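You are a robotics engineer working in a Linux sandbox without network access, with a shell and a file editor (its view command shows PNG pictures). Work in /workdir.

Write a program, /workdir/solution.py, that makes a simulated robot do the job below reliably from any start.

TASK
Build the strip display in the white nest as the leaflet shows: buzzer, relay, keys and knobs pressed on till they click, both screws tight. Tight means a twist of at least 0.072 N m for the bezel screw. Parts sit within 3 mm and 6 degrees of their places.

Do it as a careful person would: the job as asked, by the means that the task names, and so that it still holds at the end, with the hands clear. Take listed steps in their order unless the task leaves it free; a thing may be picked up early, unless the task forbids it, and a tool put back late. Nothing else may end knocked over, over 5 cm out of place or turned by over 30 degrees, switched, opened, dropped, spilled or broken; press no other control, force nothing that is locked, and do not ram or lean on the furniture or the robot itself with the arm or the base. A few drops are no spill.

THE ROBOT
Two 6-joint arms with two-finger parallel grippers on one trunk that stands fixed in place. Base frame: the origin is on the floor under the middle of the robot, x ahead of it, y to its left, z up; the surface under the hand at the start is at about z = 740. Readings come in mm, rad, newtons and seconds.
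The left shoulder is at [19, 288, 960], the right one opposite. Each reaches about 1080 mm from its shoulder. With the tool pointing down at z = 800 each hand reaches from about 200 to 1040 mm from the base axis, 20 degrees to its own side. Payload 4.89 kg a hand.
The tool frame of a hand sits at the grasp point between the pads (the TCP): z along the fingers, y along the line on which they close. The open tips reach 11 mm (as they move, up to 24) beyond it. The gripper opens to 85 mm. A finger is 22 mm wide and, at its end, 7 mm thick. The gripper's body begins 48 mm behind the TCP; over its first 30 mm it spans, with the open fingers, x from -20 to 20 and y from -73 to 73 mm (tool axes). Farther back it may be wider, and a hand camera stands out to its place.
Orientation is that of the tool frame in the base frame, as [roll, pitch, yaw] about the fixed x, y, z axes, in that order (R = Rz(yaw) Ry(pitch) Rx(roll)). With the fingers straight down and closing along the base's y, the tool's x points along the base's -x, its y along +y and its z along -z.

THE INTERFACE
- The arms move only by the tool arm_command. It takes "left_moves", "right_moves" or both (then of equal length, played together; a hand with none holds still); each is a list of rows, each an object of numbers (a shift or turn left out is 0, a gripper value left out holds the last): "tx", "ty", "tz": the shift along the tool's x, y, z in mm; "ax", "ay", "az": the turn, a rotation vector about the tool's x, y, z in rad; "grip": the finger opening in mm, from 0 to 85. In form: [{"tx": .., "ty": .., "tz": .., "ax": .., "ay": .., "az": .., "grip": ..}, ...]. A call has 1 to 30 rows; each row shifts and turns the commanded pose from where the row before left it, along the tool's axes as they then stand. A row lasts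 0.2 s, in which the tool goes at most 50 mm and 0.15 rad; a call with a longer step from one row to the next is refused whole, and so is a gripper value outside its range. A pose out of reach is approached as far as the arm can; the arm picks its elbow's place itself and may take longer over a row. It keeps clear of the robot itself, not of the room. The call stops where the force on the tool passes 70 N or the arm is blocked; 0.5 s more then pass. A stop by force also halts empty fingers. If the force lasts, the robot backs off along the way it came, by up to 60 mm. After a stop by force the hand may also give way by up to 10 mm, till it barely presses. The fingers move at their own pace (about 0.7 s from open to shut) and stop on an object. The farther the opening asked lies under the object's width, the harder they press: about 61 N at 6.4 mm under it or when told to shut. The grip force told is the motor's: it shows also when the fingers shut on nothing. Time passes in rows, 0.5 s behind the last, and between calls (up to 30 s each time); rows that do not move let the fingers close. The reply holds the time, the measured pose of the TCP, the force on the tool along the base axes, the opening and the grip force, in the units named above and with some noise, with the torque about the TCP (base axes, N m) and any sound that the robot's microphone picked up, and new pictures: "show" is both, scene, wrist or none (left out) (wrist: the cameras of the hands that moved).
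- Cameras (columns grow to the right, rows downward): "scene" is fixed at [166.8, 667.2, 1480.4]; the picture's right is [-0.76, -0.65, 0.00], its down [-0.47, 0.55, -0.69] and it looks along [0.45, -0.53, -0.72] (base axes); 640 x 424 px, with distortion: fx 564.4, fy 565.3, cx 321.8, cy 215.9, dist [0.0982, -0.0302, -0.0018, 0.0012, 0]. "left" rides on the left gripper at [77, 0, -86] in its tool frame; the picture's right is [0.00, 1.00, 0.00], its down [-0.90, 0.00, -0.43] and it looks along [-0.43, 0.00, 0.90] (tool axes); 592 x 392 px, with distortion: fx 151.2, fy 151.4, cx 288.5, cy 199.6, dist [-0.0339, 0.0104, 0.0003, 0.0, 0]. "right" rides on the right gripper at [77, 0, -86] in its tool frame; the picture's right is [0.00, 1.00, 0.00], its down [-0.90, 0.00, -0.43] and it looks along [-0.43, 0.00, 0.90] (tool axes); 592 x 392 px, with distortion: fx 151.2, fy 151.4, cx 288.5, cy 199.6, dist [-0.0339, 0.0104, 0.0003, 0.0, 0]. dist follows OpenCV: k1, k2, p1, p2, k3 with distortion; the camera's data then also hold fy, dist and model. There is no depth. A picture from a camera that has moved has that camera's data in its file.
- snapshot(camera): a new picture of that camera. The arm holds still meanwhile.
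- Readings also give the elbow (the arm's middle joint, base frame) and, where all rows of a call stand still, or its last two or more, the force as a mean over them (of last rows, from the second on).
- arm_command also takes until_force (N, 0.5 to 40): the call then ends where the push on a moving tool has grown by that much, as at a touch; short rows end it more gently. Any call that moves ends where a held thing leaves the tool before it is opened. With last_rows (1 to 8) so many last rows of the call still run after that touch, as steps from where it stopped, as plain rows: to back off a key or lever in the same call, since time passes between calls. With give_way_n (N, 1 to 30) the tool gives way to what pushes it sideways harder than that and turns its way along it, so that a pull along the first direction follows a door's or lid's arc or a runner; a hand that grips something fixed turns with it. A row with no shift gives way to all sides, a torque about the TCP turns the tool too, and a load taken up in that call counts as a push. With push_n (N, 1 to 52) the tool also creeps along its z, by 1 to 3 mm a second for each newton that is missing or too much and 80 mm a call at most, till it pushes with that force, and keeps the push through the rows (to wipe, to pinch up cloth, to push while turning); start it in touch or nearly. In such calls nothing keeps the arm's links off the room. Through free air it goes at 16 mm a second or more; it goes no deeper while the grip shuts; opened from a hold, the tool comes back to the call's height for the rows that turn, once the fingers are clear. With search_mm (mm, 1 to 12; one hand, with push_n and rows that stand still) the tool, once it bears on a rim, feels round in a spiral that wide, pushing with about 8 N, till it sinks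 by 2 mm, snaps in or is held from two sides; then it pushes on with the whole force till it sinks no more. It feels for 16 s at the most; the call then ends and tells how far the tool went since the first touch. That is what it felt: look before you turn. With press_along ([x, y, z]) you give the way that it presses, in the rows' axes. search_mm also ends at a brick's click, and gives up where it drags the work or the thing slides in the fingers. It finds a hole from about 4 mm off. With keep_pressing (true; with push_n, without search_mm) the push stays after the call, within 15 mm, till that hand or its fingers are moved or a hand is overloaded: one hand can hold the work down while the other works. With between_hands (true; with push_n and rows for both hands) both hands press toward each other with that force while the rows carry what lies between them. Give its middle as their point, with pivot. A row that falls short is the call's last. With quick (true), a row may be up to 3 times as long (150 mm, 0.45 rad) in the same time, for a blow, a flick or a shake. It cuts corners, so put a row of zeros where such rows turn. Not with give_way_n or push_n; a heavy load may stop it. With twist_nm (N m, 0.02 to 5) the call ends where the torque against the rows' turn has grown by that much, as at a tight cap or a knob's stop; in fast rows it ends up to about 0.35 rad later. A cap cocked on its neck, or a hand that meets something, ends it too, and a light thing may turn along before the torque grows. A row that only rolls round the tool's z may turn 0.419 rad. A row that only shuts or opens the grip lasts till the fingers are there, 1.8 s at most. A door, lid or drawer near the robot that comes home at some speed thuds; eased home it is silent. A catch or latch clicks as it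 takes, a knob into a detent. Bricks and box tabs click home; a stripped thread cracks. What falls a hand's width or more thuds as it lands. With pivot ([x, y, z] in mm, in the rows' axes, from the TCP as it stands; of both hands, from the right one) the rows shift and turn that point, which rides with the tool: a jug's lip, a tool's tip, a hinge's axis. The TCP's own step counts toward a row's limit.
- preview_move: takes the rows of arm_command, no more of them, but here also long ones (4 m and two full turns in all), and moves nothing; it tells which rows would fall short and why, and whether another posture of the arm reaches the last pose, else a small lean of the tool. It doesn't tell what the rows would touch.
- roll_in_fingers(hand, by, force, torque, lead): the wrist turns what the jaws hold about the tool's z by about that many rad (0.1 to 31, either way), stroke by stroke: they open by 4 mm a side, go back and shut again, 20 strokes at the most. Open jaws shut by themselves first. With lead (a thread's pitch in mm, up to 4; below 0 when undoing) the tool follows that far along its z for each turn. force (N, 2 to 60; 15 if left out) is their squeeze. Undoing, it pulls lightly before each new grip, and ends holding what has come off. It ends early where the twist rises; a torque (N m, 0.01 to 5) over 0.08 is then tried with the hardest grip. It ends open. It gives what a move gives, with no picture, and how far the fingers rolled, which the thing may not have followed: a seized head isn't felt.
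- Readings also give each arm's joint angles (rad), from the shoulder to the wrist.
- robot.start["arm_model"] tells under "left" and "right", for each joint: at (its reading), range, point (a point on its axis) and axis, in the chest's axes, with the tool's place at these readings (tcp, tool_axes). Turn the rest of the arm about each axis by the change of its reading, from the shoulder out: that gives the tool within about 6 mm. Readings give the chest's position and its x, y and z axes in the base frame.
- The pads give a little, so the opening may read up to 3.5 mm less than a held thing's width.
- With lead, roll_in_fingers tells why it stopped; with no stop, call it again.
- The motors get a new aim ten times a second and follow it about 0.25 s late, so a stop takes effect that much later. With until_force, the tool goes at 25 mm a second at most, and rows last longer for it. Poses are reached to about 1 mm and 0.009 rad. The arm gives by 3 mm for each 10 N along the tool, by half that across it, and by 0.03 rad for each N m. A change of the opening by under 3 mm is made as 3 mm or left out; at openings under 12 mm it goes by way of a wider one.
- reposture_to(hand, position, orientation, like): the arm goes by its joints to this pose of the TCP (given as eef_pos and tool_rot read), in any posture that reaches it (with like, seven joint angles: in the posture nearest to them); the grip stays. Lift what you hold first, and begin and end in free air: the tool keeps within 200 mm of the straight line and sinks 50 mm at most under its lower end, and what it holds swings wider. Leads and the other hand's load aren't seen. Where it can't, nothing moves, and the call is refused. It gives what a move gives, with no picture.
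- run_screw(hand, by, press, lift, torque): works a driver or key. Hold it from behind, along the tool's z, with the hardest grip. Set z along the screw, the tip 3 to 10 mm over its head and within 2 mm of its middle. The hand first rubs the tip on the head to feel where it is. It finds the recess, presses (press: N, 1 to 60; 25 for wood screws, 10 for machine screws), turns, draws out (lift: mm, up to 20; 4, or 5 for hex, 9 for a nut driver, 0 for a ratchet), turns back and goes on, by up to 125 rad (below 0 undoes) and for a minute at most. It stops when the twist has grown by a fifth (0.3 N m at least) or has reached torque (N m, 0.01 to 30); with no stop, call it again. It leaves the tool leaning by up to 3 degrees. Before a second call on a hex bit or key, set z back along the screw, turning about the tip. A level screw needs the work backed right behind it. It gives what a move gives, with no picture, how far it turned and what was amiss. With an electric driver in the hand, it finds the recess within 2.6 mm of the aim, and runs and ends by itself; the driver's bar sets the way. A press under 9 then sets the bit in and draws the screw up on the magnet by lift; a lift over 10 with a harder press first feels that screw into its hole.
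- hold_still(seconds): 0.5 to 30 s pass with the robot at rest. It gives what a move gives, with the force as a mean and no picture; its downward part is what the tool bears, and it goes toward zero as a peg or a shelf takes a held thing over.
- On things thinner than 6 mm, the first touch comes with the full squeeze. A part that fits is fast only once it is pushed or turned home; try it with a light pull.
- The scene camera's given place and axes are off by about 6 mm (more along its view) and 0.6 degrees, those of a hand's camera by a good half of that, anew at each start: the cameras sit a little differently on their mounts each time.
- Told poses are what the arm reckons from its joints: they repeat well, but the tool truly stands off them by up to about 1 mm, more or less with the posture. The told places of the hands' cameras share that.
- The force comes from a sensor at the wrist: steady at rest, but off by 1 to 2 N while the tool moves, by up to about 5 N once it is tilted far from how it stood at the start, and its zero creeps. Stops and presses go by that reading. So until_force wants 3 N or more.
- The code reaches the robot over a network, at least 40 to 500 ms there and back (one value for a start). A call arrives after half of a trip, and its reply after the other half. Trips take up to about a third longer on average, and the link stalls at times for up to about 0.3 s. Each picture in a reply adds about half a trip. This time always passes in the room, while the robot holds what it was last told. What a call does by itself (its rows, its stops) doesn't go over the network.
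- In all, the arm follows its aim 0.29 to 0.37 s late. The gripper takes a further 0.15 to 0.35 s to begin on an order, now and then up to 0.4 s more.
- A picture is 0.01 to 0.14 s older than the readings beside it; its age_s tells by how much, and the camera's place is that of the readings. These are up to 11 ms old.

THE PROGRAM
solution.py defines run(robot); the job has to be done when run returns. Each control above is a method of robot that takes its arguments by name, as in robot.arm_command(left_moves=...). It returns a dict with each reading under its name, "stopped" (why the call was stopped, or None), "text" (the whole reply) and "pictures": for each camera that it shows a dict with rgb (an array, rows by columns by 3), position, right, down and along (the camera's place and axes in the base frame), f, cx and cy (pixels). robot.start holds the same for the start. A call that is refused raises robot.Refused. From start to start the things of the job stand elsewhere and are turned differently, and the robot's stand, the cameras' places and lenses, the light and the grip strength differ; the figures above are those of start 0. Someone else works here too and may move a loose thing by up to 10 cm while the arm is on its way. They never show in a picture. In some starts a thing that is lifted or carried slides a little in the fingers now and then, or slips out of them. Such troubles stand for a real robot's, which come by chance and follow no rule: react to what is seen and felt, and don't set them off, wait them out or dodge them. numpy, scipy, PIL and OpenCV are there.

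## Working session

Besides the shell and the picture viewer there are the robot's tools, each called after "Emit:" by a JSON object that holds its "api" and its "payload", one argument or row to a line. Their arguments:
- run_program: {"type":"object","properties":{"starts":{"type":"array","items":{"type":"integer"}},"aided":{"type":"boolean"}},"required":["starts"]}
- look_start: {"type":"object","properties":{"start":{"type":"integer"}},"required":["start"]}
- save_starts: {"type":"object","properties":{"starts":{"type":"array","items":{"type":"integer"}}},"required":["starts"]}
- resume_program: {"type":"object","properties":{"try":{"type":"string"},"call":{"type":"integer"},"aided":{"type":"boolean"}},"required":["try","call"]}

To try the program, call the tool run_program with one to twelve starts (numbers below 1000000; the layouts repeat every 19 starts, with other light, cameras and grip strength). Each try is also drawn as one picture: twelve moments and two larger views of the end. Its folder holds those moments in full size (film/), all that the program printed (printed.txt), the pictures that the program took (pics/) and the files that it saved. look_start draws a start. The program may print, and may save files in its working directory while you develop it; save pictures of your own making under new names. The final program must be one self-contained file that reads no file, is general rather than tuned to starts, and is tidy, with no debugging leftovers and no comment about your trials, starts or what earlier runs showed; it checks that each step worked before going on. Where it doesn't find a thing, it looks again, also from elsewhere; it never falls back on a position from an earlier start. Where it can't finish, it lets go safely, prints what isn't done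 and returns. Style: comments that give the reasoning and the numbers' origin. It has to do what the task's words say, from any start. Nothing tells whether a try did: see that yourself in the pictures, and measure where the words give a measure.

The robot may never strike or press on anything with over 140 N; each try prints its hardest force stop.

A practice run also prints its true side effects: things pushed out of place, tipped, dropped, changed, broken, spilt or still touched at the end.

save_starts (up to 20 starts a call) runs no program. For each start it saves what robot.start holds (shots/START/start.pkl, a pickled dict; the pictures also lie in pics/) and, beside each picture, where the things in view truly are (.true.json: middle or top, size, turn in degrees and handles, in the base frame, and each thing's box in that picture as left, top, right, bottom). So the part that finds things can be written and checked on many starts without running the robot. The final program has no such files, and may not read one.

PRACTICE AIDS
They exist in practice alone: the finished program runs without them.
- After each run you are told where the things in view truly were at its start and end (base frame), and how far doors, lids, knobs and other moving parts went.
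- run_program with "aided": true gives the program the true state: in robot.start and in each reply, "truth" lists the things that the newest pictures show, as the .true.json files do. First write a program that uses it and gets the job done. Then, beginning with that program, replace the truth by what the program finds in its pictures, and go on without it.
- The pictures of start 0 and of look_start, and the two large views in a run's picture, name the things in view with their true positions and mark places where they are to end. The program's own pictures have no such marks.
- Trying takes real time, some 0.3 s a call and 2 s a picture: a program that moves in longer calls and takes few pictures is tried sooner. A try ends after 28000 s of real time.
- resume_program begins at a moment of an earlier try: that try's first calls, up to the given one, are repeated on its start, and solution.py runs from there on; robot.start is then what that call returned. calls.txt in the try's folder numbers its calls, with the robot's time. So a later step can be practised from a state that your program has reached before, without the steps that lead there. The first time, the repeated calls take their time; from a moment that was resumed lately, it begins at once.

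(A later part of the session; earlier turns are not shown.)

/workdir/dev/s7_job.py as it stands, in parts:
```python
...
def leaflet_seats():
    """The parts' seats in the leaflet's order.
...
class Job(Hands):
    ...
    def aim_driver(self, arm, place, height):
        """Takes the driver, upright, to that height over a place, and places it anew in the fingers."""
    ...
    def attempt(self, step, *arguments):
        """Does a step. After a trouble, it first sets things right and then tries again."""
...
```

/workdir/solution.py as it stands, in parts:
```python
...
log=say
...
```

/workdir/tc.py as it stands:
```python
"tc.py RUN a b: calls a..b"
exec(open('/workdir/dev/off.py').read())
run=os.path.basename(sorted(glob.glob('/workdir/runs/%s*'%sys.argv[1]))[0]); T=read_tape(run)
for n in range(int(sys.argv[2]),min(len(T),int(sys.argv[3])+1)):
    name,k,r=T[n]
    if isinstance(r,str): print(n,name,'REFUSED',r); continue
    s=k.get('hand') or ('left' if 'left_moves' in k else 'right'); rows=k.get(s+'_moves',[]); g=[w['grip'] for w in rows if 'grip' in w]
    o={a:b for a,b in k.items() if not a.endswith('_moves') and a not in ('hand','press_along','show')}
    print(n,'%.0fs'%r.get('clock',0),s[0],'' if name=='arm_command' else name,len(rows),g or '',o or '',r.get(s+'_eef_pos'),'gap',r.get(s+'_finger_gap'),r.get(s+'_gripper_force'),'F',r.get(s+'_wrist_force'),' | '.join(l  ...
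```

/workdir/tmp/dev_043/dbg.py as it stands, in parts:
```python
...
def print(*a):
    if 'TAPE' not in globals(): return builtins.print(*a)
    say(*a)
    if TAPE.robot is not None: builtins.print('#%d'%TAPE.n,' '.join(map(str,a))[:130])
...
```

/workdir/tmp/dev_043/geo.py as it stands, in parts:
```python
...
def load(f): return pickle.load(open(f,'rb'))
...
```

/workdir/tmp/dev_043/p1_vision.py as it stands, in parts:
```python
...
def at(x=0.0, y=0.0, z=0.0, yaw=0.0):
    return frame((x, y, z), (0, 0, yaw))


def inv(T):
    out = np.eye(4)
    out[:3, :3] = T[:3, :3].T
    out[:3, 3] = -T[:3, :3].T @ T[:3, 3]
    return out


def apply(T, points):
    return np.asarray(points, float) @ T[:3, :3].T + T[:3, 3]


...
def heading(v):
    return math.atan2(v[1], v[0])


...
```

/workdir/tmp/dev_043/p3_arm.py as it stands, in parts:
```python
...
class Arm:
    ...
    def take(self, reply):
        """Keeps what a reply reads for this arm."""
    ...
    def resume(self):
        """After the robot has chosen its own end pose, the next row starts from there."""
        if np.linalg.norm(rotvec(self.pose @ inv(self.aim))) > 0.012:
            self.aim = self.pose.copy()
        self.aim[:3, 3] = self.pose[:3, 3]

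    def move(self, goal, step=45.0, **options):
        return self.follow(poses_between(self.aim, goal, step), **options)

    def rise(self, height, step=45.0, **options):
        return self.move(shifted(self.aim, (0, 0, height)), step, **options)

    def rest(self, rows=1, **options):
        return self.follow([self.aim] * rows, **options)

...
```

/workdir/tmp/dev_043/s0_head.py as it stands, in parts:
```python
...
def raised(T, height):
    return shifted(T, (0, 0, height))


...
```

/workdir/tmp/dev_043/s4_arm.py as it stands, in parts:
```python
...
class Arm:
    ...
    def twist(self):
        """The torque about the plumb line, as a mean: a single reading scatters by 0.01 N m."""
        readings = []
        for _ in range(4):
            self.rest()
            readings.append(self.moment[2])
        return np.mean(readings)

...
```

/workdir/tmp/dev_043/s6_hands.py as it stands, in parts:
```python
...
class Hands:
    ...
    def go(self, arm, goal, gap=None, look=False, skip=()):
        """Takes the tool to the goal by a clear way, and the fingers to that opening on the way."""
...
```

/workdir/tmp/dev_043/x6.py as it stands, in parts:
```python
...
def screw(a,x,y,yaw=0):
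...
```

```bash
cd /workdir; for s in 100 95 99 96; do echo "== $s"; grep -E "  screw |  twist |A screw" runs/043_start$s/log.txt | cut -c1-190; done
```

```text
== 100
#476   screw the twist has grown click 0.01 0.05 [ 0.5 -0.3 -6.1] [-0.08 -0.3  -8.65] 1377.4
#483   twist 0.045000000000000005 0.0 [ 0.  -0.3 -4.2]
#491   screw the twist has grown click, click 0.0 0.04 [ 0.1  0.4 -5.5] [ 0.2  -0.04 -8.72] 1418.8
#498   twist 0.04125 -0.01 [ 0.4  0.1 -4.5]
#499 A screw is tight: the clutch has clicked, and 0.041 N m stayed on the bit.
#506   screw the twist has grown click 0.01 0.04 [-0.2  0.1 -5.8] [ 0.42 -0.39 -8.9 ] 1471.3
#511   twist 0.05 -0.03 [ 0.2  0.  -4.8]
#519   screw the twist has grown click, click -0.015000000000000001 0.01 [ 0.1  0.6 -3.6] [ 0.32 -0.29 -7.39] 1545.9
#524   twist 0.0175 0.0 [ 0.3  0.6 -4.6]
#525 A screw is tight: the clutch has clicked, and 0.018 N m stayed on the bit.
== 95
#342   screw the twist has grown click -0.005 0.05 [ 0.7  1.6 -5.7] [ 0.06  0.8  -8.47] 858.9
#349   twist 0.06625 -0.03 [ 0.1  0.5 -4.4]
#357   screw the twist has grown click 0.005 0.05 [ 1.8  1.1 -6.2] [ 0.86  1.23 -7.95] 898.5
#364   twist 0.0575 -0.02 [ 0.6  0.9 -4.1]
#365 A screw is tight: the clutch has clicked, and 0.058 N m stayed on the bit.
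#372   screw the twist has grown click -0.0075 0.11 [ 0.8  0.9 -6.4] [-0.59  1.37 -8.42] 946.5
#379   twist 0.13125 -0.04 [ 1.3  0.5 -3.8]
#380 A screw is tight: the clutch has clicked, and 0.131 N m stayed on the bit.
== 99
#447   screw the twist has grown click 0.01 0.06 [ 0.4 -1.  -4.7] [ 0.16  1.14 -8.7 ] 1186.3
#454   twist 0.065 -0.02 [ 0.9 -0.4 -3. ]
#462   screw the twist has grown click 0.0 0.05 [ 0.5 -1.  -4.9] [ 0.6   1.54 -8.57] 1224.0
#469   twist 0.0625 -0.03 [ 0.6 -0.4 -3. ]
#470 A screw is tight: the clutch has clicked, and 0.062 N m stayed on the bit.
#477   screw the twist has grown click 0.0125 0.08 [ 0.6 -0.4 -4.3] [-0.44  0.95 -8.76] 1268.3
#484   twist 0.08 -0.01 [ 0.6 -0.8 -3. ]
#485 A screw is tight: the clutch has clicked, and 0.080 N m stayed on the bit.
== 96
#414   screw the twist has grown click -0.022500000000000003 0.05 [ 0.8 -1.5 -5.4] [ 1.45  0.2  -8.24] 997.9
#421   twist 0.0825 -0.05 [ 0.5 -1.2 -3.3]
#422 A screw is tight: the clutch has clicked, and 0.083 N m stayed on the bit.
#429   screw the twist has grown click -0.03 0.03 [ 1.  -0.8 -4.8] [ 0.1   0.44 -8.04] 1039.3
#436   twist 0.06625 -0.05 [ 1.  -0.3 -2.9]
#444   screw the twist has grown click, click -0.03 0.07 [ 1.2 -0.5 -4.8] [-0.24  0.98 -8.28] 1108.0
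#451   twist 0.10500000000000001 -0.04 [ 1.8 -1.  -3.3]
#452 A screw is tight: the clutch has clicked, and 0.105 N m stayed on the bit.
```

```bash
cd /workdir && python3 tc.py 043_start100 476 526 330
```

```text
476 1377s l run_screw 0  {'by': 60, 'press': 10, 'lift': 4, 'torque': 0.12} [633.8, 214.8, 980.6] gap 42.0 37.7 F [0.5, -0.3, -6.1] heard: click | turned: 0.0 | stopped: the twist has grown
477 1379s l  1   [632.9, 214.9, 980.7] gap 42.0 37.1 F [0.6, -0.2, -6.1] 
478 1380s l  3   [633.0, 215.0, 980.9] gap 42.0 37.7 F [0.2, 0.1, -3.8] 
479 1383s l  7   [633.2, 215.2, 991.0] gap 42.0 37.8 F [0.2, -0.3, -4.2] 
480 1384s l  1   [633.2, 215.2, 991.0] gap 42.0 37.7 F [0.4, -0.2, -4.3] 
481 1385s l  1   [633.2, 215.2, 991.0] gap 42.0 37.5 F [0.5, -0.1, -4.0] 
482 1387s l  1   [633.2, 215.2, 991.0] gap 42.0 36.7 F [0.2, -0.2, -4.0] 
483 1388s l  1   [633.2, 215.2, 991.0] gap 42.0 36.8 F [0.0, -0.3, -4.2] 
484 1389s l  3   [633.4, 215.3, 1005.7] gap 42.0 38.0 F [0.3, -0.1, -4.0] 
485 1391s l  2   [635.6, 212.8, 1005.9] gap 42.0 37.5 F [0.0, 0.4, -3.9] 
486 1393s l  5   [635.3, 213.0, 989.5] gap 42.0 37.5 F [0.1, 0.2, -3.4] 
487 1394s l  1   [635.2, 213.0, 989.6] gap 42.0 37.7 F [0.0, 0.2, -3.3] 
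488 1396s l  1   [635.2, 213.0, 989.6] gap 42.0 37.6 F [0.3, 0.4, -3.4] 
489 1397s l  1   [635.2, 213.0, 989.6] gap 42.0 37.7 F [-0.1, 0.2, -3.4] 
490 1398s l  1   [635.2, 213.0, 989.6] gap 42.0 37.1 F [-0.2, -0.1, -3.6] 
491 1419s l run_screw 0  {'by': 60, 'press': 10, 'lift': 4, 'torque': 0.12} [635.6, 213.5, 980.5] gap 42.0 37.3 F [0.1, 0.4, -5.5] heard: click, click | turned: 0.0 | stopped: the twist has grown
492 1420s l  1   [635.7, 213.5, 981.6] gap 42.0 37.2 F [0.2, 0.3, -3.4] 
493 1422s l  3   [635.6, 213.5, 981.2] gap 42.0 37.8 F [0.0, 0.2, -3.7] 
494 1424s l  7   [636.0, 213.6, 990.9] gap 42.0 37.6 F [0.1, 0.0, -4.1] 
495 1425s l  1   [636.0, 213.6, 990.8] gap 42.0 38.0 F [0.1, 0.1, -4.4] 
496 1427s l  1   [636.0, 213.6, 990.8] gap 42.0 37.5 F [0.0, 0.0, -4.3] 
497 1428s l  1   [636.0, 213.6, 990.8] gap 42.0 37.0 F [0.3, 0.3, -4.4] 
498 1429s l  1   [636.0, 213.6, 990.8] gap 42.0 37.3 F [0.4, 0.1, -4.5] 
499 1431s l  3   [635.3, 213.6, 1005.9] gap 42.0 37.1 F [0.1, 0.1, -4.4] 
500 1433s l  6   [634.7, -11.5, 1005.8] gap 42.0 37.4 F [0.4, 0.0, -4.0] 
501 1435s l  3   [635.1, -10.3, 994.6] gap 42.0 37.5 F [0.1, 0.0, -3.2] 
502 1436s l  1   [635.3, -10.6, 994.5] gap 42.0 37.4 F [0.0, 0.1, -3.4] 
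503 1438s l  1   [635.3, -10.6, 994.5] gap 42.0 37.5 F [-0.1, 0.2, -3.2] 
504 1439s l  1   [635.3, -10.6, 994.5] gap 42.0 37.2 F [0.2, 0.3, -3.4] 
505 1440s l  1   [635.3, -10.6, 994.5] gap 42.0 37.3 F [0.0, -0.1, -3.4] 
506 1471s l run_screw 0  {'by': 60, 'press': 10, 'lift': 4, 'torque': 0.12} [636.6, -11.8, 980.5] gap 42.0 37.9 F [-0.2, 0.1, -5.8] heard: click | turned: 0.0 | stopped: the twist has grown
507 1474s l  7   [636.8, -11.1, 990.0] gap 42.0 37.3 F [0.4, 0.8, -6.7] 
508 1475s l  1   [636.8, -11.2, 990.7] gap 42.0 37.4 F [0.2, 0.4, -4.5] 
509 1476s l  1   [636.8, -11.2, 990.7] gap 42.0 37.4 F [0.5, 0.3, -4.7] 
510 1478s l  1   [636.8, -11.2, 990.7] gap 42.0 37.7 F [0.4, 0.3, -4.6] 
511 1479s l  1   [636.8, -11.2, 990.7] gap 42.0 37.4 F [0.2, 0.0, -4.8] 
512 1480s l  3   [636.8, -12.2, 1005.3] gap 42.0 37.6 F [0.3, 0.0, -4.1] 
513 1482s l  2   [634.7, -11.4, 1005.5] gap 42.0 37.5 F [0.2, 0.1, -4.0] 
514 1484s l  5   [635.0, -11.4, 989.9] gap 42.0 37.4 F [0.4, 0.3, -3.7] 
515 1485s l  1   [635.0, -11.4, 990.1] gap 42.0 37.7 F [0.1, 0.1, -3.4] 
516 1487s l  1   [635.0, -11.4, 990.1] gap 42.0 37.1 F [0.6, 0.1, -3.6] 
517 1488s l  1   [635.0, -11.4, 990.1] gap 42.0 37.6 F [0.4, 0.3, -3.7] 
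518 1489s l  1   [635.0, -11.4, 990.1] gap 42.0 37.8 F [0.4, 0.3, -3.6] 
519 1546s l run_screw 0  {'by': 60, 'press': 10, 'lift': 4, 'torque': 0.12} [633.6, -11.4, 982.0] gap 42.0 37.6 F [0.1, 0.6, -3.6] heard: click, click | turned: 0.0 | stopped: the twist has grown
520 1548s l  7   [633.8, -11.6, 991.8] gap 42.0 37.9 F [0.1, 0.3, -4.0] 
521 1550s l  1   [633.9, -11.6, 991.7] gap 42.0 37.4 F [0.1, 0.2, -4.2] 
522 1551s l  1   [633.9, -11.6, 991.7] gap 42.0 38.1 F [-0.2, 0.6, -4.2] 
523 1552s l  1   [633.9, -11.6, 991.7] gap 42.0 37.6 F [0.3, 0.0, -4.0] 
524 1553s l  1   [633.9, -11.6, 991.7] gap 42.0 37.2 F [0.3, 0.6, -4.6] 
525 1555s l  3   [634.1, -11.5, 1006.4] gap 42.0 37.7 F [0.4, 0.5, -4.1] 
526 1558s l  8   [651.0, -137.6, 1019.5] gap 42.0 36.9 F [0.5, 0.6, -3.7] 
```

```bash
cd /workdir && cat dev/dbg.py | head -70; cat > dev/xscrew.py <<'EOF'
def _drive(self, arm, screw):
    head = apply(screw.pose, (0, 0, 20))
    pose = self.aim_driver(arm, head, 16)
    arm.move(raised(pose, 5) @ inv(arm.hold), 4)
    def rd(tag):
        log("  X", tag, "M", arm.moment, "dM %.3f" % (arm.moment[2] - slack), "F", arm.force, "tip", arm.load.pose[:3, 3] - head,
            "yaw %.4f" % heading(arm.pose[:3, 0]), arm.sounds, arm.reply["stopped"], arm.reply["clock"])
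        arm.sounds = ""
    slack, arm.sounds = arm.twist(), ""
    rd("before")
    arm.take(self.robot.run_screw(hand=arm.side, by=60, press=10, lift=0, torque=0.12))
    arm.resume()
    rd("ran")
    for k in range(3):
        arm.rest(2); rd("rest")
    for k in range(10):
        if arm.moment[2] - slack > 0.125: break
        arm.move(arm.aim @ at(yaw=0.009)); rd("fwd")
        arm.rest(2); rd(" rest")
    for k in range(3):
        arm.rest(2); rd("rest")
    for k in range(14):
        if arm.moment[2] - slack < 0.025: break
        arm.move(arm.aim @ at(yaw=-0.009)); arm.rest(2); rd("back")
    for k in range(5):
        arm.rise(3, 1.5); rd("up")
    arm.rise(15, 5); rd("free")
    arm.rest(2); rd("free")
    return True
Job.drive = _drive
def run(robot):
    job, seats = Job(robot), leaflet_seats()
    seats = [s for s in seats if s.kind in ("housing", "bezel", "screw")]
    job.attempt(job.survey)
    for s in seats:
        job.attempt(job.install, s)
    job.attempt(job.tighten, seats)
    job.attempt(lambda: job.go(job.arm, job.arm.home, gap=85))
EOF
./mk2.sh xscrew.py
```

```text
import pickle
def keep(view,name):
    pickle.dump(dict(rgb=view.rgb.astype(np.uint8),focal=view.focal,centre=view.centre,dist=view.dist,pose=view.pose,tool=view.tool,gap=view.gap),open(name+'.view','wb'))
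np.set_printoptions(precision=2,suppress=True,linewidth=170)
def down(x,y,z,yaw=0): return at(x,y,z,yaw)@DOWN
def extra(r):
    L=r['text'].split('\n'); return ' | '.join(l for l in L if not l.startswith(('clock','left_','right_','chest','left joints','right joints','hardest','stops so')))[:260]
def pack(r):
    r=dict(r); r['pictures']={k:{**p,'rgb':cv2.imencode('.png',np.ascontiguousarray(p['rgb']),[cv2.IMWRITE_PNG_COMPRESSION,1])[1]} for k,p in (r.get('pictures') or {}).items()}; return r
def unpack(r):
    r=dict(r); r['pictures']={k:{**p,'rgb':cv2.imdecode(p['rgb'],-1)} for k,p in r['pictures'].items()}; return r
def read_tape(d):
    out=[]
    with open('/workdir/runs/%s/tape.pkl'%d,'rb') as f:
        while True:
            try: out.append(pickle.load(f))
            except (EOFError,pickle.UnpicklingError): return out
class TapeEnd(BaseException): pass
class Tape:
    def __init__(s,robot,src=None,upto=0,write=True):
        s.robot,s.n,s.upto=robot,0,upto; s.Refused=robot.Refused if robot else type('Refused',(Exception,),{})
        s.old=read_tape(src) if src else None
        s.file=open('tape.pkl','wb') if write else None
        s.start=unpack(s.old[0][2]) if src else robot.start; s.put(('start',{},pack(s.start)))
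        global TAPE; TAPE=s
    def put(s,x):
        if s.file: pickle.dump(x,s.file); s.file.flush()
    def state(s):
        J=globals().get('JOB')
        if J and s.file:
            g=lambda L:[(t.kind,t.pose) for t in L]; R=J.room
            with open('state.pkl','ab') as f: pickle.dump((s.n,dict(arms={a.side:(a.mount,a.offset,a.load and a.load.kind,a.hold) for a in J.arms},outline=R.outline,large=g(R.large),small=g(R.small),built=g(R.built))),f)
    def __getattr__(s,name):
        def call(**k):
            s.n+=1
            if s.old and s.n<=s.upto:
                if s.n>=len(s.old): raise TapeEnd()
                e=s.old[s.n]; s.put(e)
                if e[0]!=name or set(e[1])!=set(k): print('TAPE MISMATCH',s.n,name,list(k),e[0],list(e[1]))
                if isinstance(e[2],str): raise s.Refused(e[2])
                return unpack(e[2])
            if s.robot is None: raise TapeEnd()
            try: r=getattr(s.robot,name)(**k)
            except s.Refused as e: s.put((name,k,str(e))); raise
            s.put((name,k,pack(r))); s.state(); return r
        return call
import builtins
def say(*a):
    line='#%d '%TAPE.n+' '.join(str(x) for x in a).replace('np.float64','').replace('np.float32','').replace('array','')
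    if TAPE.robot is None: builtins.print(line)
    else:
        with open('log.txt','a') as f: f.write(line+'\n')
def print(*a):
    if 'TAPE' not in globals(): return builtins.print(*a)
    say(*a)
    if TAPE.robot is not None: builtins.print('#%d'%TAPE.n,' '.join(map(str,a))[:130])
if 'Job' in globals():
    _init=Job.__init__
    def _hook(s,robot):
        global JOB; _init(s,robot); JOB=s
    Job.__init__=_hook
```

Emit:
{"api": "run_program", "payload": {
  "starts": [100,95,99,96],
  "aided": true
}}

```text
start 100: the program ran to its end; ended at 625 s after 209 calls; force stops 0; side effects: none; picture: runs/044_start100/film.png
truly, at the start (base frame, mm): rear housing middle [699.0, 401.0, 755.0], turned 102.0 degrees; circuit board middle [583.0, 426.0, 757.0], turned -83.0 degrees; orange spacer middle [523.0, 192.0, 745.0], turned 117.0 degrees; orange spacer middle [434.0, 211.0, 745.0], turned 101.0 degrees; orange spacer middle [431.0, -8.0, 745.0], turned -141.0 degrees; orange spacer middle [508.0, -264.0, 745.0], turned 119.0 degrees; screen module middle [741.0, 40.0, 744.0], turned 106.0 degrees; front bezel middle [503.0, 439.0, 752.0], turned -90.0 degrees; round buzzer middle [454.0, 164.0, 745.0], turned 118.0 degrees; yellow relay middle [518.0, 274.0, 745.0], turned 35.0 degrees; red key cap middle [739.0, 230.0, 745.0], turned -52.0 degrees; blue key cap middle [494.0, 85.0, 745.0], turned 158.0 degrees; white key cap middle [470.0, -2.0, 745.0], turned 17.0 degrees; bezel screw middle [551.0, 150.0, 743.0], turned -69.0 degrees; bezel screw middle [407.0, 127.0, 743.0], turned -146.0 degrees; silver knob middle [538.0, 26.0, 747.0], turned 164.0 degrees
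truly, at the end (base frame, mm): rear housing middle [635.0, 106.0, 767.0], turned -90.0 degrees; circuit board middle [583.0, 426.0, 757.0], turned -83.0 degrees; orange spacer middle [523.0, 192.0, 745.0], turned 117.0 degrees; orange spacer middle [434.0, 211.0, 745.0], turned 101.0 degrees; orange spacer middle [431.0, -8.0, 745.0], turned -141.0 degrees; orange spacer middle [508.0, -264.0, 745.0], turned 119.0 degrees; screen module middle [741.0, 40.0, 744.0], turned 106.0 degrees; front bezel middle [635.0, 100.0, 773.0], turned -90.0 degrees; round buzzer middle [454.0, 164.0, 745.0], turned 118.0 degrees; yellow relay middle [518.0, 274.0, 745.0], turned 35.0 degrees; red key cap middle [739.0, 230.0, 745.0], turned -52.0 degrees; blue key cap middle [494.0, 85.0, 745.0], turned 158.0 degrees; white key cap middle [470.0, -2.0, 745.0], turned 17.0 degrees; bezel screw middle [635.0, -12.0, 779.0], turned -47.0 degrees; silver knob middle [538.0, 26.0, 747.0], turned 164.0 degrees; silver knob middle [445.0, -245.0, 747.0], turned -114.0 degrees
#86 Again, since the screw isn't where it was.
#89 Again, since the screw isn't where it was.
#94 Again, since the screw isn't where it was.
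#101 Again, since the screw couldn't be gripped where it was.
#128 Again, since a screw didn't lie flat and free.

start 95: the program ran to its end; ended at 418 s after 167 calls; force stops 0; side effects: none; picture: runs/044_start95/film.png
truly, at the start (base frame, mm): rear housing middle [691.0, 323.0, 755.0], turned -103.0 degrees; circuit board middle [594.0, 350.0, 757.0], turned 91.0 degrees; orange spacer middle [455.0, -40.0, 745.0], turned -80.0 degrees; orange spacer middle [429.0, -161.0, 745.0], turned 143.0 degrees; orange spacer middle [520.0, -121.0, 745.0], turned 100.0 degrees; orange spacer middle [447.0, 199.0, 745.0], turned 54.0 degrees; screen module middle [599.0, -216.0, 744.0], turned -151.0 degrees; front bezel middle [505.0, 305.0, 752.0], turned -90.0 degrees; round buzzer middle [718.0, 88.0, 745.0], turned -46.0 degrees; yellow relay middle [767.0, -132.0, 745.0], turned -20.0 degrees; red key cap middle [622.0, -288.0, 745.0], turned 157.0 degrees; blue key cap middle [422.0, 34.0, 745.0], turned 164.0 degrees; white key cap middle [549.0, -356.0, 745.0], turned -55.0 degrees; bezel screw middle [536.0, 59.0, 743.0], turned 120.0 degrees; bezel screw middle [403.0, -34.0, 743.0], turned -132.0 degrees; silver knob middle [472.0, 107.0, 747.0], turned -19.0 degrees
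truly, at the end (base frame, mm): rear housing middle [635.0, 6.0, 767.0], turned -90.0 degrees; circuit board middle [594.0, 350.0, 757.0], turned 91.0 degrees; orange spacer middle [455.0, -40.0, 745.0], turned -80.0 degrees; orange spacer middle [429.0, -161.0, 745.0], turned 143.0 degrees; orange spacer middle [520.0, -121.0, 745.0], turned 100.0 degrees; orange spacer middle [447.0, 199.0, 745.0], turned 54.0 degrees; screen module middle [599.0, -216.0, 744.0], turned -151.0 degrees; front bezel middle [635.0, 0.0, 773.0], turned -90.0 degrees; round buzzer middle [718.0, 88.0, 745.0], turned -46.0 degrees; yellow relay middle [767.0, -132.0, 745.0], turned -20.0 degrees; red key cap middle [622.0, -288.0, 745.0], turned 157.0 degrees; blue key cap middle [422.0, 34.0, 745.0], turned 164.0 degrees; white key cap middle [549.0, -356.0, 745.0], turned -55.0 degrees; bezel screw middle [635.0, -112.0, 779.0], turned 166.0 degrees; bezel screw middle [635.0, 112.0, 779.0], turned -11.0 degrees; silver knob middle [472.0, 107.0, 747.0], turned -19.0 degrees

start 99: the program ran to its end; ended at 478 s after 201 calls; force stops 0; side effects: none; picture: runs/044_start99/film.png
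truly, at the start (base frame, mm): rear housing middle [738.0, 308.0, 755.0], turned 97.0 degrees; circuit board middle [597.0, 230.0, 757.0], turned -86.0 degrees; orange spacer middle [748.0, 141.0, 745.0], turned -18.0 degrees; orange spacer middle [536.0, 85.0, 745.0], turned 159.0 degrees; orange spacer middle [743.0, -67.0, 745.0], turned -91.0 degrees; orange spacer middle [701.0, 112.0, 745.0], turned 39.0 degrees; screen module middle [482.0, -142.0, 744.0], turned -165.0 degrees; front bezel middle [509.0, 266.0, 752.0], turned -90.0 degrees; round buzzer middle [450.0, 215.0, 745.0], turned 145.0 degrees; yellow relay middle [531.0, 53.0, 745.0], turned -13.0 degrees; red key cap middle [558.0, -366.0, 745.0], turned -50.0 degrees; blue key cap middle [571.0, -163.0, 745.0], turned -31.0 degrees; white key cap middle [549.0, -35.0, 745.0], turned 132.0 degrees; bezel screw middle [569.0, -261.0, 743.0], turned 99.0 degrees; bezel screw middle [458.0, -251.0, 743.0], turned -55.0 degrees; silver knob middle [439.0, -38.0, 747.0], turned 22.0 degrees
truly, at the end (base frame, mm): rear housing middle [635.0, -44.0, 767.0], turned -90.0 degrees; circuit board middle [597.0, 230.0, 757.0], turned -86.0 degrees; orange spacer middle [748.0, 141.0, 745.0], turned -18.0 degrees; orange spacer middle [536.0, 85.0, 745.0], turned 159.0 degrees; orange spacer middle [743.0, -67.0, 745.0], turned -91.0 degrees; orange spacer middle [701.0, 112.0, 745.0], turned 39.0 degrees; screen module middle [478.0, -208.0, 744.0], turned -163.0 degrees; front bezel middle [635.0, -51.0, 773.0], turned -90.0 degrees; round buzzer middle [450.0, 215.0, 745.0], turned 145.0 degrees; yellow relay middle [531.0, 53.0, 745.0], turned -13.0 degrees; red key cap middle [558.0, -366.0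, 745.0], turned -50.0 degrees; blue key cap middle [571.0, -163.0, 745.0], turned -31.0 degrees; white key cap middle [549.0, -35.0, 745.0], turned 132.0 degrees; bezel screw middle [635.0, -162.0, 779.0], turned -68.0 degrees; silver knob middle [439.0, -38.0, 747.0], turned 22.0 degrees; silver knob middle [530.0, -430.0, 747.0], turned 158.0 degrees
#71 Again, since the screw has left the fingers.
#93 Again, since the screw isn't where it was.
#97 Again, since the fingers met something beside the screw.
#104 Again, since the fingers met something beside the screw.
#110 Again, since the screw couldn't be gripped where it was.

start 96: the program ran to its end; ended at 419 s after 173 calls; force stops 0; side effects: none; picture: runs/044_start96/film.png
truly, at the start (base frame, mm): rear housing middle [796.0, 333.0, 755.0], turned -161.0 degrees; circuit board middle [546.0, 419.0, 757.0], turned -83.0 degrees; orange spacer middle [627.0, 247.0, 745.0], turned -172.0 degrees; orange spacer middle [458.0, 225.0, 745.0], turned -101.0 degrees; orange spacer middle [338.0, 369.0, 745.0], turned 95.0 degrees; orange spacer middle [480.0, 111.0, 745.0], turned -110.0 degrees; screen module middle [504.0, -218.0, 744.0], turned 100.0 degrees; front bezel middle [392.0, 279.0, 752.0], turned -90.0 degrees; round buzzer middle [411.0, -6.0, 745.0], turned 0.0 degrees; yellow relay middle [615.0, 34.0, 745.0], turned 133.0 degrees; red key cap middle [332.0, 445.0, 745.0], turned 73.0 degrees; blue key cap middle [416.0, -305.0, 745.0], turned 16.0 degrees; white key cap middle [454.0, 312.0, 745.0], turned -114.0 degrees; bezel screw middle [361.0, 101.0, 743.0], turned 179.0 degrees; bezel screw middle [464.0, -122.0, 743.0], turned -26.0 degrees; silver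 knob middle [343.0, -32.0, 747.0], turned -14.0 degrees
truly, at the end (base frame, mm): rear housing middle [535.0, 106.0, 767.0], turned -90.0 degrees; circuit board middle [546.0, 419.0, 757.0], turned -83.0 degrees; orange spacer middle [627.0, 247.0, 745.0], turned -172.0 degrees; orange spacer middle [458.0, 225.0, 745.0], turned -101.0 degrees; orange spacer middle [338.0, 369.0, 745.0], turned 95.0 degrees; orange spacer middle [480.0, 111.0, 745.0], turned -110.0 degrees; screen module middle [504.0, -218.0, 744.0], turned 100.0 degrees; front bezel middle [535.0, 100.0, 773.0], turned -90.0 degrees; round buzzer middle [411.0, -6.0, 745.0], turned 0.0 degrees; yellow relay middle [615.0, 34.0, 745.0], turned 133.0 degrees; red key cap middle [332.0, 445.0, 745.0], turned 73.0 degrees; blue key cap middle [416.0, -305.0, 745.0], turned 16.0 degrees; white key cap middle [454.0, 312.0, 745.0], turned -114.0 degrees; bezel screw middle [535.0, 212.0, 779.0], turned -16.0 degrees; bezel screw middle [535.0, -12.0, 779.0], turned 130.0 degrees; silver knob middle [343.0, -32.0, 747.0], turned -14.0 degrees
truly, parts that move: way bar (green end pushed in: it drives in; red: o slides from -5 (shut) to 5 (open) mm: 5 at the start, 5 to 5 on the way, 5 at the end; electric cross screwdriver shaft turns from 0 (shut) to 360 (open) degrees: 0 at the start, 0 to 0 on the way, 0 at the end
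```

```bash
cd /workdir && for s in 100 95; do echo "== $s"; grep -E "  X " runs/044_start$s/log.txt | sed 's/  */ /g' | cut -c1-150; done
```

```text
== 100
#160 X before M [-0.03 0.05 -0.01] dM 0.000 F [ 0.4 0. -3.2] tip [0.64 0.29 4.41] yaw 2.3490 None 490.2
#161 X ran M [-0.05 0. 0.1 ] dM 0.110 F [-0.2 0. -5.2] tip [ 0.1 -0.35 -8.19] yaw 2.3680 click the twist has grown 515.4
#162 X rest M [-0.06 0.02 0.09] dM 0.100 F [ 0.2 0.1 -4.8] tip [ 0.2 -0.35 -8.09] yaw 2.3660 None 516.8
#163 X rest M [-0.04 -0.02 0.1 ] dM 0.110 F [ 0.2 0. -5. ] tip [ 0.2 -0.35 -8.09] yaw 2.3690 None 518.3
#164 X rest M [-0.08 -0.04 0.07] dM 0.080 F [ 0. 0. -4.9] tip [ 0.06 -0.21 -8.09] yaw 2.3670 None 519.8
#165 X fwd M [0.01 0.02 0.18] dM 0.190 F [ 0.1 -0.2 -4.5] tip [ 0.2 -0.35 -8.39] yaw 2.3630 None 521.0
#166 X rest M [-0.02 0. 0.27] dM 0.280 F [ 0.1 -0.3 -5.3] tip [ 0.03 -0.52 -7.99] yaw 2.3630 None 522.4
#167 X rest M [-0.01 0.01 0.23] dM 0.240 F [-0.1 -0.3 -5.2] tip [ 0.3 -0.25 -7.89] yaw 2.3620 None 523.9
#168 X rest M [-0.04 0.03 0.53] dM 0.540 F [ 0.1 0. -4.5] tip [ 0.3 -0.25 -7.89] yaw 2.3690 None 525.4
#169 X rest M [-0.01 0.05 0.28] dM 0.290 F [ 0.3 -0.2 -5. ] tip [ 0.3 -0.25 -7.79] yaw 2.3630 click None 526.8
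#171 X back M [-0.02 0.05 0. ] dM 0.010 F [ 0.4 0.1 -4.2] tip [-0.01 -0.11 -7.99] yaw 2.3630 None 529.5
#172 X up M [ 0.05 0.05 -0.01] dM 0.000 F [ 0.4 -0.3 -3.7] tip [-0.31 -0.11 -4.79] yaw 2.3630 None 530.9
#173 X up M [-0.03 -0.03 -0.03] dM -0.020 F [-0.1 0.2 -3.9] tip [-0.11 -0.31 -1.99] yaw 2.3630 None 532.4
#174 X up M [-0.06 0.02 -0.02] dM -0.010 F [ 0.3 0.4 -4. ] tip [-0.21 -0.21 1.11] yaw 2.3630 None 533.9
#175 X up M [ 0. -0.04 -0.01] dM 0.000 F [-0.2 0. -4.1] tip [-0.25 -0.05 4.11] yaw 2.3630 None 535.4
#176 X up M [-0.02 -0.02 0. ] dM 0.010 F [ 0.1 0. -4.1] tip [-0.01 -0.01 7.81] yaw 2.3630 None 536.9
#177 X free M [ 0.01 -0.06 -0.02] dM -0.010 F [-0.3 -0.1 -4. ] tip [ 0.05 -0.15 22.11] yaw 2.3630 None 538.5
#178 X free M [-0.03 -0.06 -0.02] dM -0.010 F [-0.3 0.1 -4. ] tip [ 0.29 -0.01 22.21] yaw 2.3630 None 539.9
#184 X before M [ 0. -0.04 -0.01] dM -0.003 F [-0.2 0. -3.1] tip [0.05 0.15 5. ] yaw 2.0890 None 549.1
#185 X ran M [ 0.02 -0.02 0.11] dM 0.117 F [-0.1 0. -5.4] tip [ 0.79 0.14 -8.3 ] yaw 2.1080 click the twist has grown 577.9
#186 X rest M [-0.03 0.02 0.1 ] dM 0.108 F [ 0.2 0.3 -5. ] tip [ 0.79 0.14 -8.2 ] yaw 2.1080 None 579.5
#187 X rest M [0. 0. 0.09] dM 0.098 F [ 0.1 0.1 -4.9] tip [ 0.79 0.14 -8.2 ] yaw 2.1080 None 581.0
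#188 X rest M [0.03 0.03 0.09] dM 0.098 F [ 0.3 -0.1 -4.9] tip [ 0.79 0.14 -8.2 ] yaw 2.1060 None 582.4
#189 X fwd M [-0.03 -0.01 0.2 ] dM 0.208 F [ 0.1 -0.1 -4.3] tip [ 0.46 0.11 -8.5 ] yaw 2.1050 None 583.6
#190 X rest M [-0.01 0.03 0.22] dM 0.228 F [ 0.4 0.1 -5. ] tip [ 0.56 0.12 -8.1 ] yaw 2.1030 None 585.1
#191 X rest M [0.01 0.01 0.2 ] dM 0.208 F [ 0.2 0. -5.2] tip [ 0.56 0.12 -8. ] yaw 2.1030 None 586.6
#192 X rest M [-0.01 -0.03 0.03] dM 0.037 F [-0.1 0.2 -4.8] tip [ 0.66 -0.05 -8. ] yaw 2.1010 None 588.0
#193 X rest M [0.01 0.01 0.36] dM 0.367 F [ 0.1 0.2 -4.3] tip [ 0.66 -0.05 -7.9 ] yaw 2.1070 click None 589.4
#195 X back M [ 0.02 -0.02 0.01] dM 0.018 F [ 0. -0.2 -4.1] tip [ 0.56 0.01 -8. ] yaw 2.1050 None 592.1
#196 X up M [ 0.04 0.06 -0.02] dM -0.013 F [ 0.6 -0.2 -3.8] tip [ 0.46 0.01 -5. ] yaw 2.1050 None 593.5
#197 X up M [ 0. 0.01 -0.02] dM -0.013 F [ 0.1 0. -3.8] tip [ 0.56 -0.19 -1.9 ] yaw 2.1050 None 595.0
#198 X up M [ 0.02 0.01 -0.04] dM -0.033 F [ 0.3 0. -3.8] tip [ 0.56 -0.19 1.1 ] yaw 2.1050 None 596.5
#199 X up M [ 0. -0.02 -0.05] dM -0.043 F [-0.1 0. -4.3] tip [ 0.66 -0.09 4.4 ] yaw 2.1050 None 597.9
#200 X up M [-0.03 -0.03 -0.03] dM -0.022 F [ 0. 0.1 -4. ] tip [ 0.66 -0.09 7.2 ] yaw 2.1050 None 599.3
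#201 X free M [ 0.01 -0.05 -0.01] dM -0.003 F [-0.1 -0.1 -4.2] tip [ 0.66 -0.09 22.3 ] yaw 2.1050 None 601.0
#202 X free M [-0.02 -0.04 -0.01] dM -0.003 F [-0.1 0.1 -4.3] tip [ 0.76 -0.19 22.2 ] yaw 2.1050 None 602.4
== 95
#116 X before M [-0.07 -0.02 0. ] dM -0.003 F [ 0. 0.6 -4.2] tip [0.52 1.28 5.54] yaw -1.0490 None 289.7
#117 X ran M [-0.1 0.08 0.05] dM 0.048 F [ 1.2 0.4 -5.7] tip [-0.53 0.72 -8.06] yaw -1.0310 click the twist has grown 319.4
#118 X rest M [-0.04 0.06 0.05] dM 0.048 F [ 1.2 0.1 -5.5] tip [-0.53 0.72 -8.16] yaw -1.0310 None 320.6
#119 X rest M [-0.07 0.09 0.05] dM 0.048 F [ 1.3 0.4 -5.6] tip [-0.73 1.06 -8.06] yaw -1.0310 None 321.7
#120 X rest M [-0.05 0.08 0.04] dM 0.037 F [ 1.2 0.2 -5.6] tip [-0.73 1.06 -8.16] yaw -1.0310 None 322.9
#121 X fwd M [-0.01 0.05 0.13] dM 0.128 F [ 1.1 0.2 -4.9] tip [-0.09 1.01 -8.36] yaw -1.0370 None 324.0
#122 X rest M [-0.02 0.08 0.11] dM 0.107 F [ 1.1 0. -4.5] tip [-0.09 0.91 -8.36] yaw -1.0370 None 325.1
#123 X fwd M [-0.22 0.08 0.36] dM 0.357 F [ 1.8 0.4 -6.6] tip [-0.39 0.9 -8.16] yaw -1.0420 None 326.1
#124 X rest M [-0.14 0.12 0.47] dM 0.467 F [ 1.6 0.3 -5.1] tip [-0.42 1.48 -8.16] yaw -1.0400 None 327.2
#125 X rest M [-0.07 0.03 0.34] dM 0.338 F [ 1.5 -0.8 -6. ] tip [-0.23 0.87 -8.16] yaw -1.0470 click None 328.4
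#126 X rest M [-0.05 0.04 0.17] dM 0.168 F [ 1.6 -0.5 -5.7] tip [-0.23 0.86 -7.96] yaw -1.0530 None 329.5
#127 X rest M [-0.1 0.01 -0.01] dM -0.013 F [ 1.3 -0.1 -4.4] tip [-0.61 1.22 -7.56] yaw -1.0540 None 330.7
#128 X up M [-0.12 -0.06 -0.01] dM -0.013 F [-0.4 0.8 -4.1] tip [-1.04 1.24 -5.17] yaw -1.0540 None 332.0
#129 X up M [-0.14 -0.07 -0.02] dM -0.022 F [-0.5 1. -4.2] tip [-0.54 1.24 -1.87] yaw -1.0540 None 333.1
#130 X up M [-0.02 0.13 -0.02] dM -0.022 F [ 0.9 0.2 -4. ] tip [-0.44 1.24 0.83] yaw -1.0540 None 334.2
#131 X up M [-0.04 0.02 -0.02] dM -0.022 F [ 0.1 0.3 -5. ] tip [-0.74 0.64 4.13] yaw -1.0540 None 335.4
#132 X up M [-0.05 0.07 -0.01] dM -0.013 F [ 0.5 0.3 -4.3] tip [-0.54 0.74 6.93] yaw -1.0540 None 336.5
#133 X free M [-0.11 0.07 -0.04] dM -0.043 F [ 0.6 0.8 -5. ] tip [-1.14 1.24 22.23] yaw -1.0540 None 337.9
#134 X free M [-0.12 0.03 -0.03] dM -0.033 F [ 0.2 0.9 -4.9] tip [-1.14 1.24 22.03] yaw -1.0540 None 339.0
#140 X before M [0.04 0.07 0. ] dM 0.000 F [ 0.5 -0.3 -4.3] tip [ 0.29 -0.09 4.97] yaw -1.3040 None 346.0
#141 X ran M [-0.14 0. 0.11] dM 0.110 F [ 0.1 1.1 -6.2] tip [-0.75 0.89 -8.83] yaw -1.2810 click the twist has grown 377.3
#142 X rest M [-0.13 0.02 0.11] dM 0.110 F [ 0.2 1.1 -6.2] tip [-0.75 0.89 -8.83] yaw -1.2810 None 378.5
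#143 X rest M [-0.16 0.03 0.1 ] dM 0.100 F [ 0.2 1.3 -6. ] tip [-0.75 0.89 -8.73] yaw -1.2810 None 379.6
#144 X rest M [-0.12 0.03 0.1 ] dM 0.100 F [ 0.3 1. -5.9] tip [-0.75 0.89 -8.73] yaw -1.2810 None 380.8
#145 X fwd M [-0.19 0.02 0.21] dM 0.210 F [ 0. 1.3 -5.4] tip [-1.03 0.67 -9.03] yaw -1.2830 None 381.7
#146 X rest M [-0.15 0.05 0.28] dM 0.280 F [ 0.3 1.2 -6.5] tip [-0.93 0.77 -8.73] yaw -1.2840 None 382.8
#147 X rest M [-0.17 0.03 0.27] dM 0.270 F [ 0. 1.3 -6.4] tip [-0.93 0.77 -8.63] yaw -1.2840 None 384.0
#148 X rest M [-0.15 0.02 0.23] dM 0.230 F [ 0.2 1.2 -6.1] tip [-0.93 0.77 -8.63] yaw -1.2840 None 385.1
#149 X rest M [-0.15 0.04 0.22] dM 0.220 F [ 0.2 1.1 -5.9] tip [-0.93 0.77 -8.63] yaw -1.2860 None 386.3
#151 X back M [-0.13 0.07 0.07] dM 0.070 F [ 0.4 1. -5.4] tip [-0.93 0.77 -8.93] yaw -1.2830 None 388.4
#153 X back M [-0.11 -0.03 0.01] dM 0.010 F [-0.3 0.7 -5.6] tip [-0.83 0.78 -8.73] yaw -1.2740 None 390.5
#154 X up M [-0.07 0.1 -0.01] dM -0.010 F [ 0.7 0.6 -4.7] tip [-0.63 0.87 -5.43] yaw -1.2760 None 391.6
#155 X up M [-0.01 0.1 -0.02] dM -0.020 F [ 0.7 0.2 -4.7] tip [-0.53 0.97 -2.33] yaw -1.2760 None 392.8
#156 X up M [-0.12 0.09 -0.01] dM -0.010 F [ 0.7 1. -4.1] tip [-0.53 0.97 0.47] yaw -1.2760 None 393.9
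#157 X up M [ 0.05 0.06 -0.02] dM -0.020 F [ 0.4 -0.3 -5.3] tip [-0.43 0.87 3.37] yaw -1.2760 None 395.1
#158 X up M [-0.09 0.09 -0.02] dM -0.020 F [ 0.7 0.7 -4.8] tip [-0.53 0.87 6.47] yaw -1.2760 None 396.2
#159 X free M [-0.1 0.09 -0.02] dM -0.020 F [ 0.7 0.8 -4.7] tip [-1.03 1.27 21.47] yaw -1.2760 None 397.6
#160 X free M [-0.11 0.09 -0.02] dM -0.020 F [ 0.7 0.9 -4.9] tip [-1.13 1.37 21.67] yaw -1.2760 None 398.8
```

```bash
cd /workdir && for s in 99 96; do echo "== $s"; grep -E "  X " runs/044_start$s/log.txt | sed -E 's/ +/ /g; s/M \[[^]]*\] //; s/tip.*yaw/yaw/' | grep -vE "X (up|free)" | cut -c1-110; done; python3 - <<'EOF'
import glob,re
import numpy as np
rows=[]
for f in sorted(glob.glob('/workdir/runs/0[34]*_start*/log.txt')):
    if int(f.split('/')[3][:3])<36 or '044' in f: continue
    t=[(float(m.group(2))-float(m.group(1))) for m in re.finditer(r'  screw the twist has grown click[, clik]* (-?[\d.e-]+) (-?[\d.e-]+) \[',open(f).read())]
    if t: rows.append((f.split('/')[3],t))
a=np.concatenate([t for _,t in rows]); print(len(a),np.histogram(a,np.arange(0,0.2,0.015)))
print(' '.join('%s:%s'%(r[:3]+'/'+r[9:],','.join('%.2f'%x for x in t)) for r,t in rows))
EOF
```

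```text
== 99
#142 X before dM 0.003 F [ 0.7 -0.7 -2.5] yaw 2.6140 None 351.4
#143 X ran dM 0.103 F [ 0.7 -1.1 -4.5] yaw 2.6320 click the twist has grown 376.0
#144 X rest dM 0.092 F [ 0.8 -0.9 -4.5] yaw 2.6320 None 377.1
#145 X rest dM 0.083 F [ 0.5 -1.1 -4.5] yaw 2.6300 None 378.3
#146 X rest dM 0.073 F [ 0.6 -1.1 -4.4] yaw 2.6300 None 379.3
#147 X fwd dM 0.203 F [ 0.5 -1.2 -4. ] yaw 2.6290 None 380.2
#148 X rest dM 0.253 F [ 0.4 -1.3 -5.1] yaw 2.6270 None 381.3
#149 X rest dM 0.223 F [ 0.5 -1.4 -5. ] yaw 2.6250 None 382.4
#150 X rest dM 0.662 F [ 0.4 -1.2 -4.2] yaw 2.6370 None 383.4
#151 X rest dM 0.343 F [ 0.5 -0.7 -4.1] yaw 2.6300 click None 384.5
#153 X back dM 0.103 F [ 0.5 -0.6 -3.9] yaw 2.6320 None 386.4
#155 X back dM 0.043 F [ 0.3 -0.8 -2.7] yaw 2.6410 None 388.4
#157 X back dM 0.013 F [ 0.7 -0.7 -2.6] yaw 2.6490 None 390.4
#170 X before dM -0.003 F [ 0.2 -0.9 -2.6] yaw 2.3530 None 405.0
#171 X ran dM 0.077 F [ 0.4 -0.7 -4.4] yaw 2.3720 click the twist has grown 435.4
#172 X rest dM 0.098 F [ 0.3 -0.7 -4.3] yaw 2.3720 None 436.4
#173 X rest dM 0.087 F [ 0.5 -0.4 -4.2] yaw 2.3720 None 437.5
#174 X rest dM 0.048 F [ 0.7 -0.5 -4.1] yaw 2.3700 None 438.6
#175 X fwd dM 0.138 F [ 0.5 -0.9 -4.2] yaw 2.3660 None 439.4
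#176 X rest dM 0.177 F [ 0.6 -0.5 -4.9] yaw 2.3650 None 440.5
#177 X rest dM 0.207 F [ 0.6 -0.7 -5.1] yaw 2.3630 None 441.6
#178 X rest dM 0.207 F [ 0.7 -0.8 -4.7] yaw 2.3650 None 442.7
#179 X rest dM 0.198 F [ 0.7 -0.7 -4.4] yaw 2.3630 None 443.8
#181 X back dM 0.338 F [ 0.7 -0.6 -2.9] yaw 2.3680 click None 445.8
#183 X back dM 0.048 F [ 0.5 -0.5 -2.7] yaw 2.3760 None 447.8
#185 X back dM 0.037 F [ 0.4 -0.8 -2.7] yaw 2.3840 None 449.7
#187 X back dM -0.013 F [ 0.6 -0.6 -2.9] yaw 2.4000 None 451.6
== 96
#124 X before dM -0.003 F [ 0.5 0. -3.2] yaw -1.0390 None 302.1
#125 X ran dM 0.117 F [-0.2 0.3 -5. ] yaw -1.0210 click the twist has grown 328.2
#126 X rest dM 0.108 F [-0.1 0.6 -4.8] yaw -1.0210 None 329.3
#127 X rest dM 0.117 F [ 0. 0.7 -4.6] yaw -1.0210 None 330.4
#128 X rest dM 0.128 F [ 0. 0.4 -4.8] yaw -1.0210 None 331.4
#129 X rest dM 0.158 F [-0.2 0.7 -4.7] yaw -1.0190 None 332.5
#130 X rest dM 0.147 F [-0.2 0.5 -4.4] yaw -1.0210 None 333.6
#131 X rest dM 0.147 F [-0.1 0.9 -4.9] yaw -1.0190 None 334.7
#133 X back dM 0.087 F [-0.1 0.7 -3.8] yaw -1.0170 None 336.7
#135 X back dM 0.007 F [ 0.3 0.3 -3.3] yaw -1.0070 None 338.7
#148 X before dM 0.007 F [ 0.1 -0.5 -3.1] yaw -1.2880 None 353.3
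#149 X ran dM 0.037 F [ 0.9 -0.2 -5.5] yaw -1.2650 click the twist has grown 381.6
#150 X rest dM 0.058 F [ 0.8 0.1 -5. ] yaw -1.2640 None 382.7
#151 X rest dM 0.058 F [ 0.9 0.2 -5.2] yaw -1.2650 None 383.8
#152 X rest dM 0.058 F [ 0.8 0. -5.2] yaw -1.2640 None 384.9
#153 X fwd dM 0.238 F [ 1. 0.4 -5.7] yaw -1.2690 None 385.8
#154 X rest dM 0.208 F [ 1. -0.2 -4.6] yaw -1.2690 None 386.9
#155 X rest dM 0.178 F [ 0.8 -0.2 -4.9] yaw -1.2700 None 388.0
#156 X rest dM 0.168 F [ 0.9 0.1 -5.2] yaw -1.2700 None 389.1
#157 X rest dM 0.148 F [ 0.9 -0.1 -5. ] yaw -1.2700 None 390.2
#159 X back dM 0.018 F [ 1. 0. -4.5] yaw -1.2700 None 392.1
96 (array([ 0,  1, 10,  5, 10, 19, 27, 18,  5,  1,  0,  0,  0]), array([0.   , 0.015, 0.03 , 0.045, 0.06 , 0.075, 0.09 , 0.105, 0.12 ,
       0.135, 0.15 , 0.165, 0.18 , 0.195]))
036/34:0.10,0.10 036/35:0.10,0.10 036/36:0.11,0.04,0.10 036/37:0.07,0.04,0.12 036/38:0.10,0.04,0.10 036/60:0.09,0.10 036/70:0.10,0.11 038/77:0.08,0.07 038/78:0.06,0.13,0.12 038/80:0.04,0.08,0.12 038/81:0.09,0.06,0.11 038/82:0.10,0.09 038/83:0.06,0.12,0.03,0.09 038/86:0.09,0.11 039/5:0.09,0.10 039/6:0.13,0.09 039/7:0.08,0.12 041/88:0.07,0.08 041/89:0.08,0.09 041/90:0.03,0.09,0.10 041/91:0.11,0.09 041/92:0.12,0.12 041/93:0.14,0.07 041/94:0.07,0.11 042/0:0.09,0.08 042/1:0.09,0.09 042/13:0.10,0.09 042/14:0.11,0.09 042/15:0.10,0.11 042/16:0.09,0.10 042/17:0.08,0.08 042/18:0.09,0.08 043/100:0.04,0.04,0.03,0.03 043/101:0.04,0.09,0.10 043/102:0.08,0.09 043/95:0.06,0.05,0.12 043/96:0.07,0.06,0.10 043/97:0.04,0.07,0.10 043/98:0.10,0.10 043/99:0.05,0.05,0.07
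```

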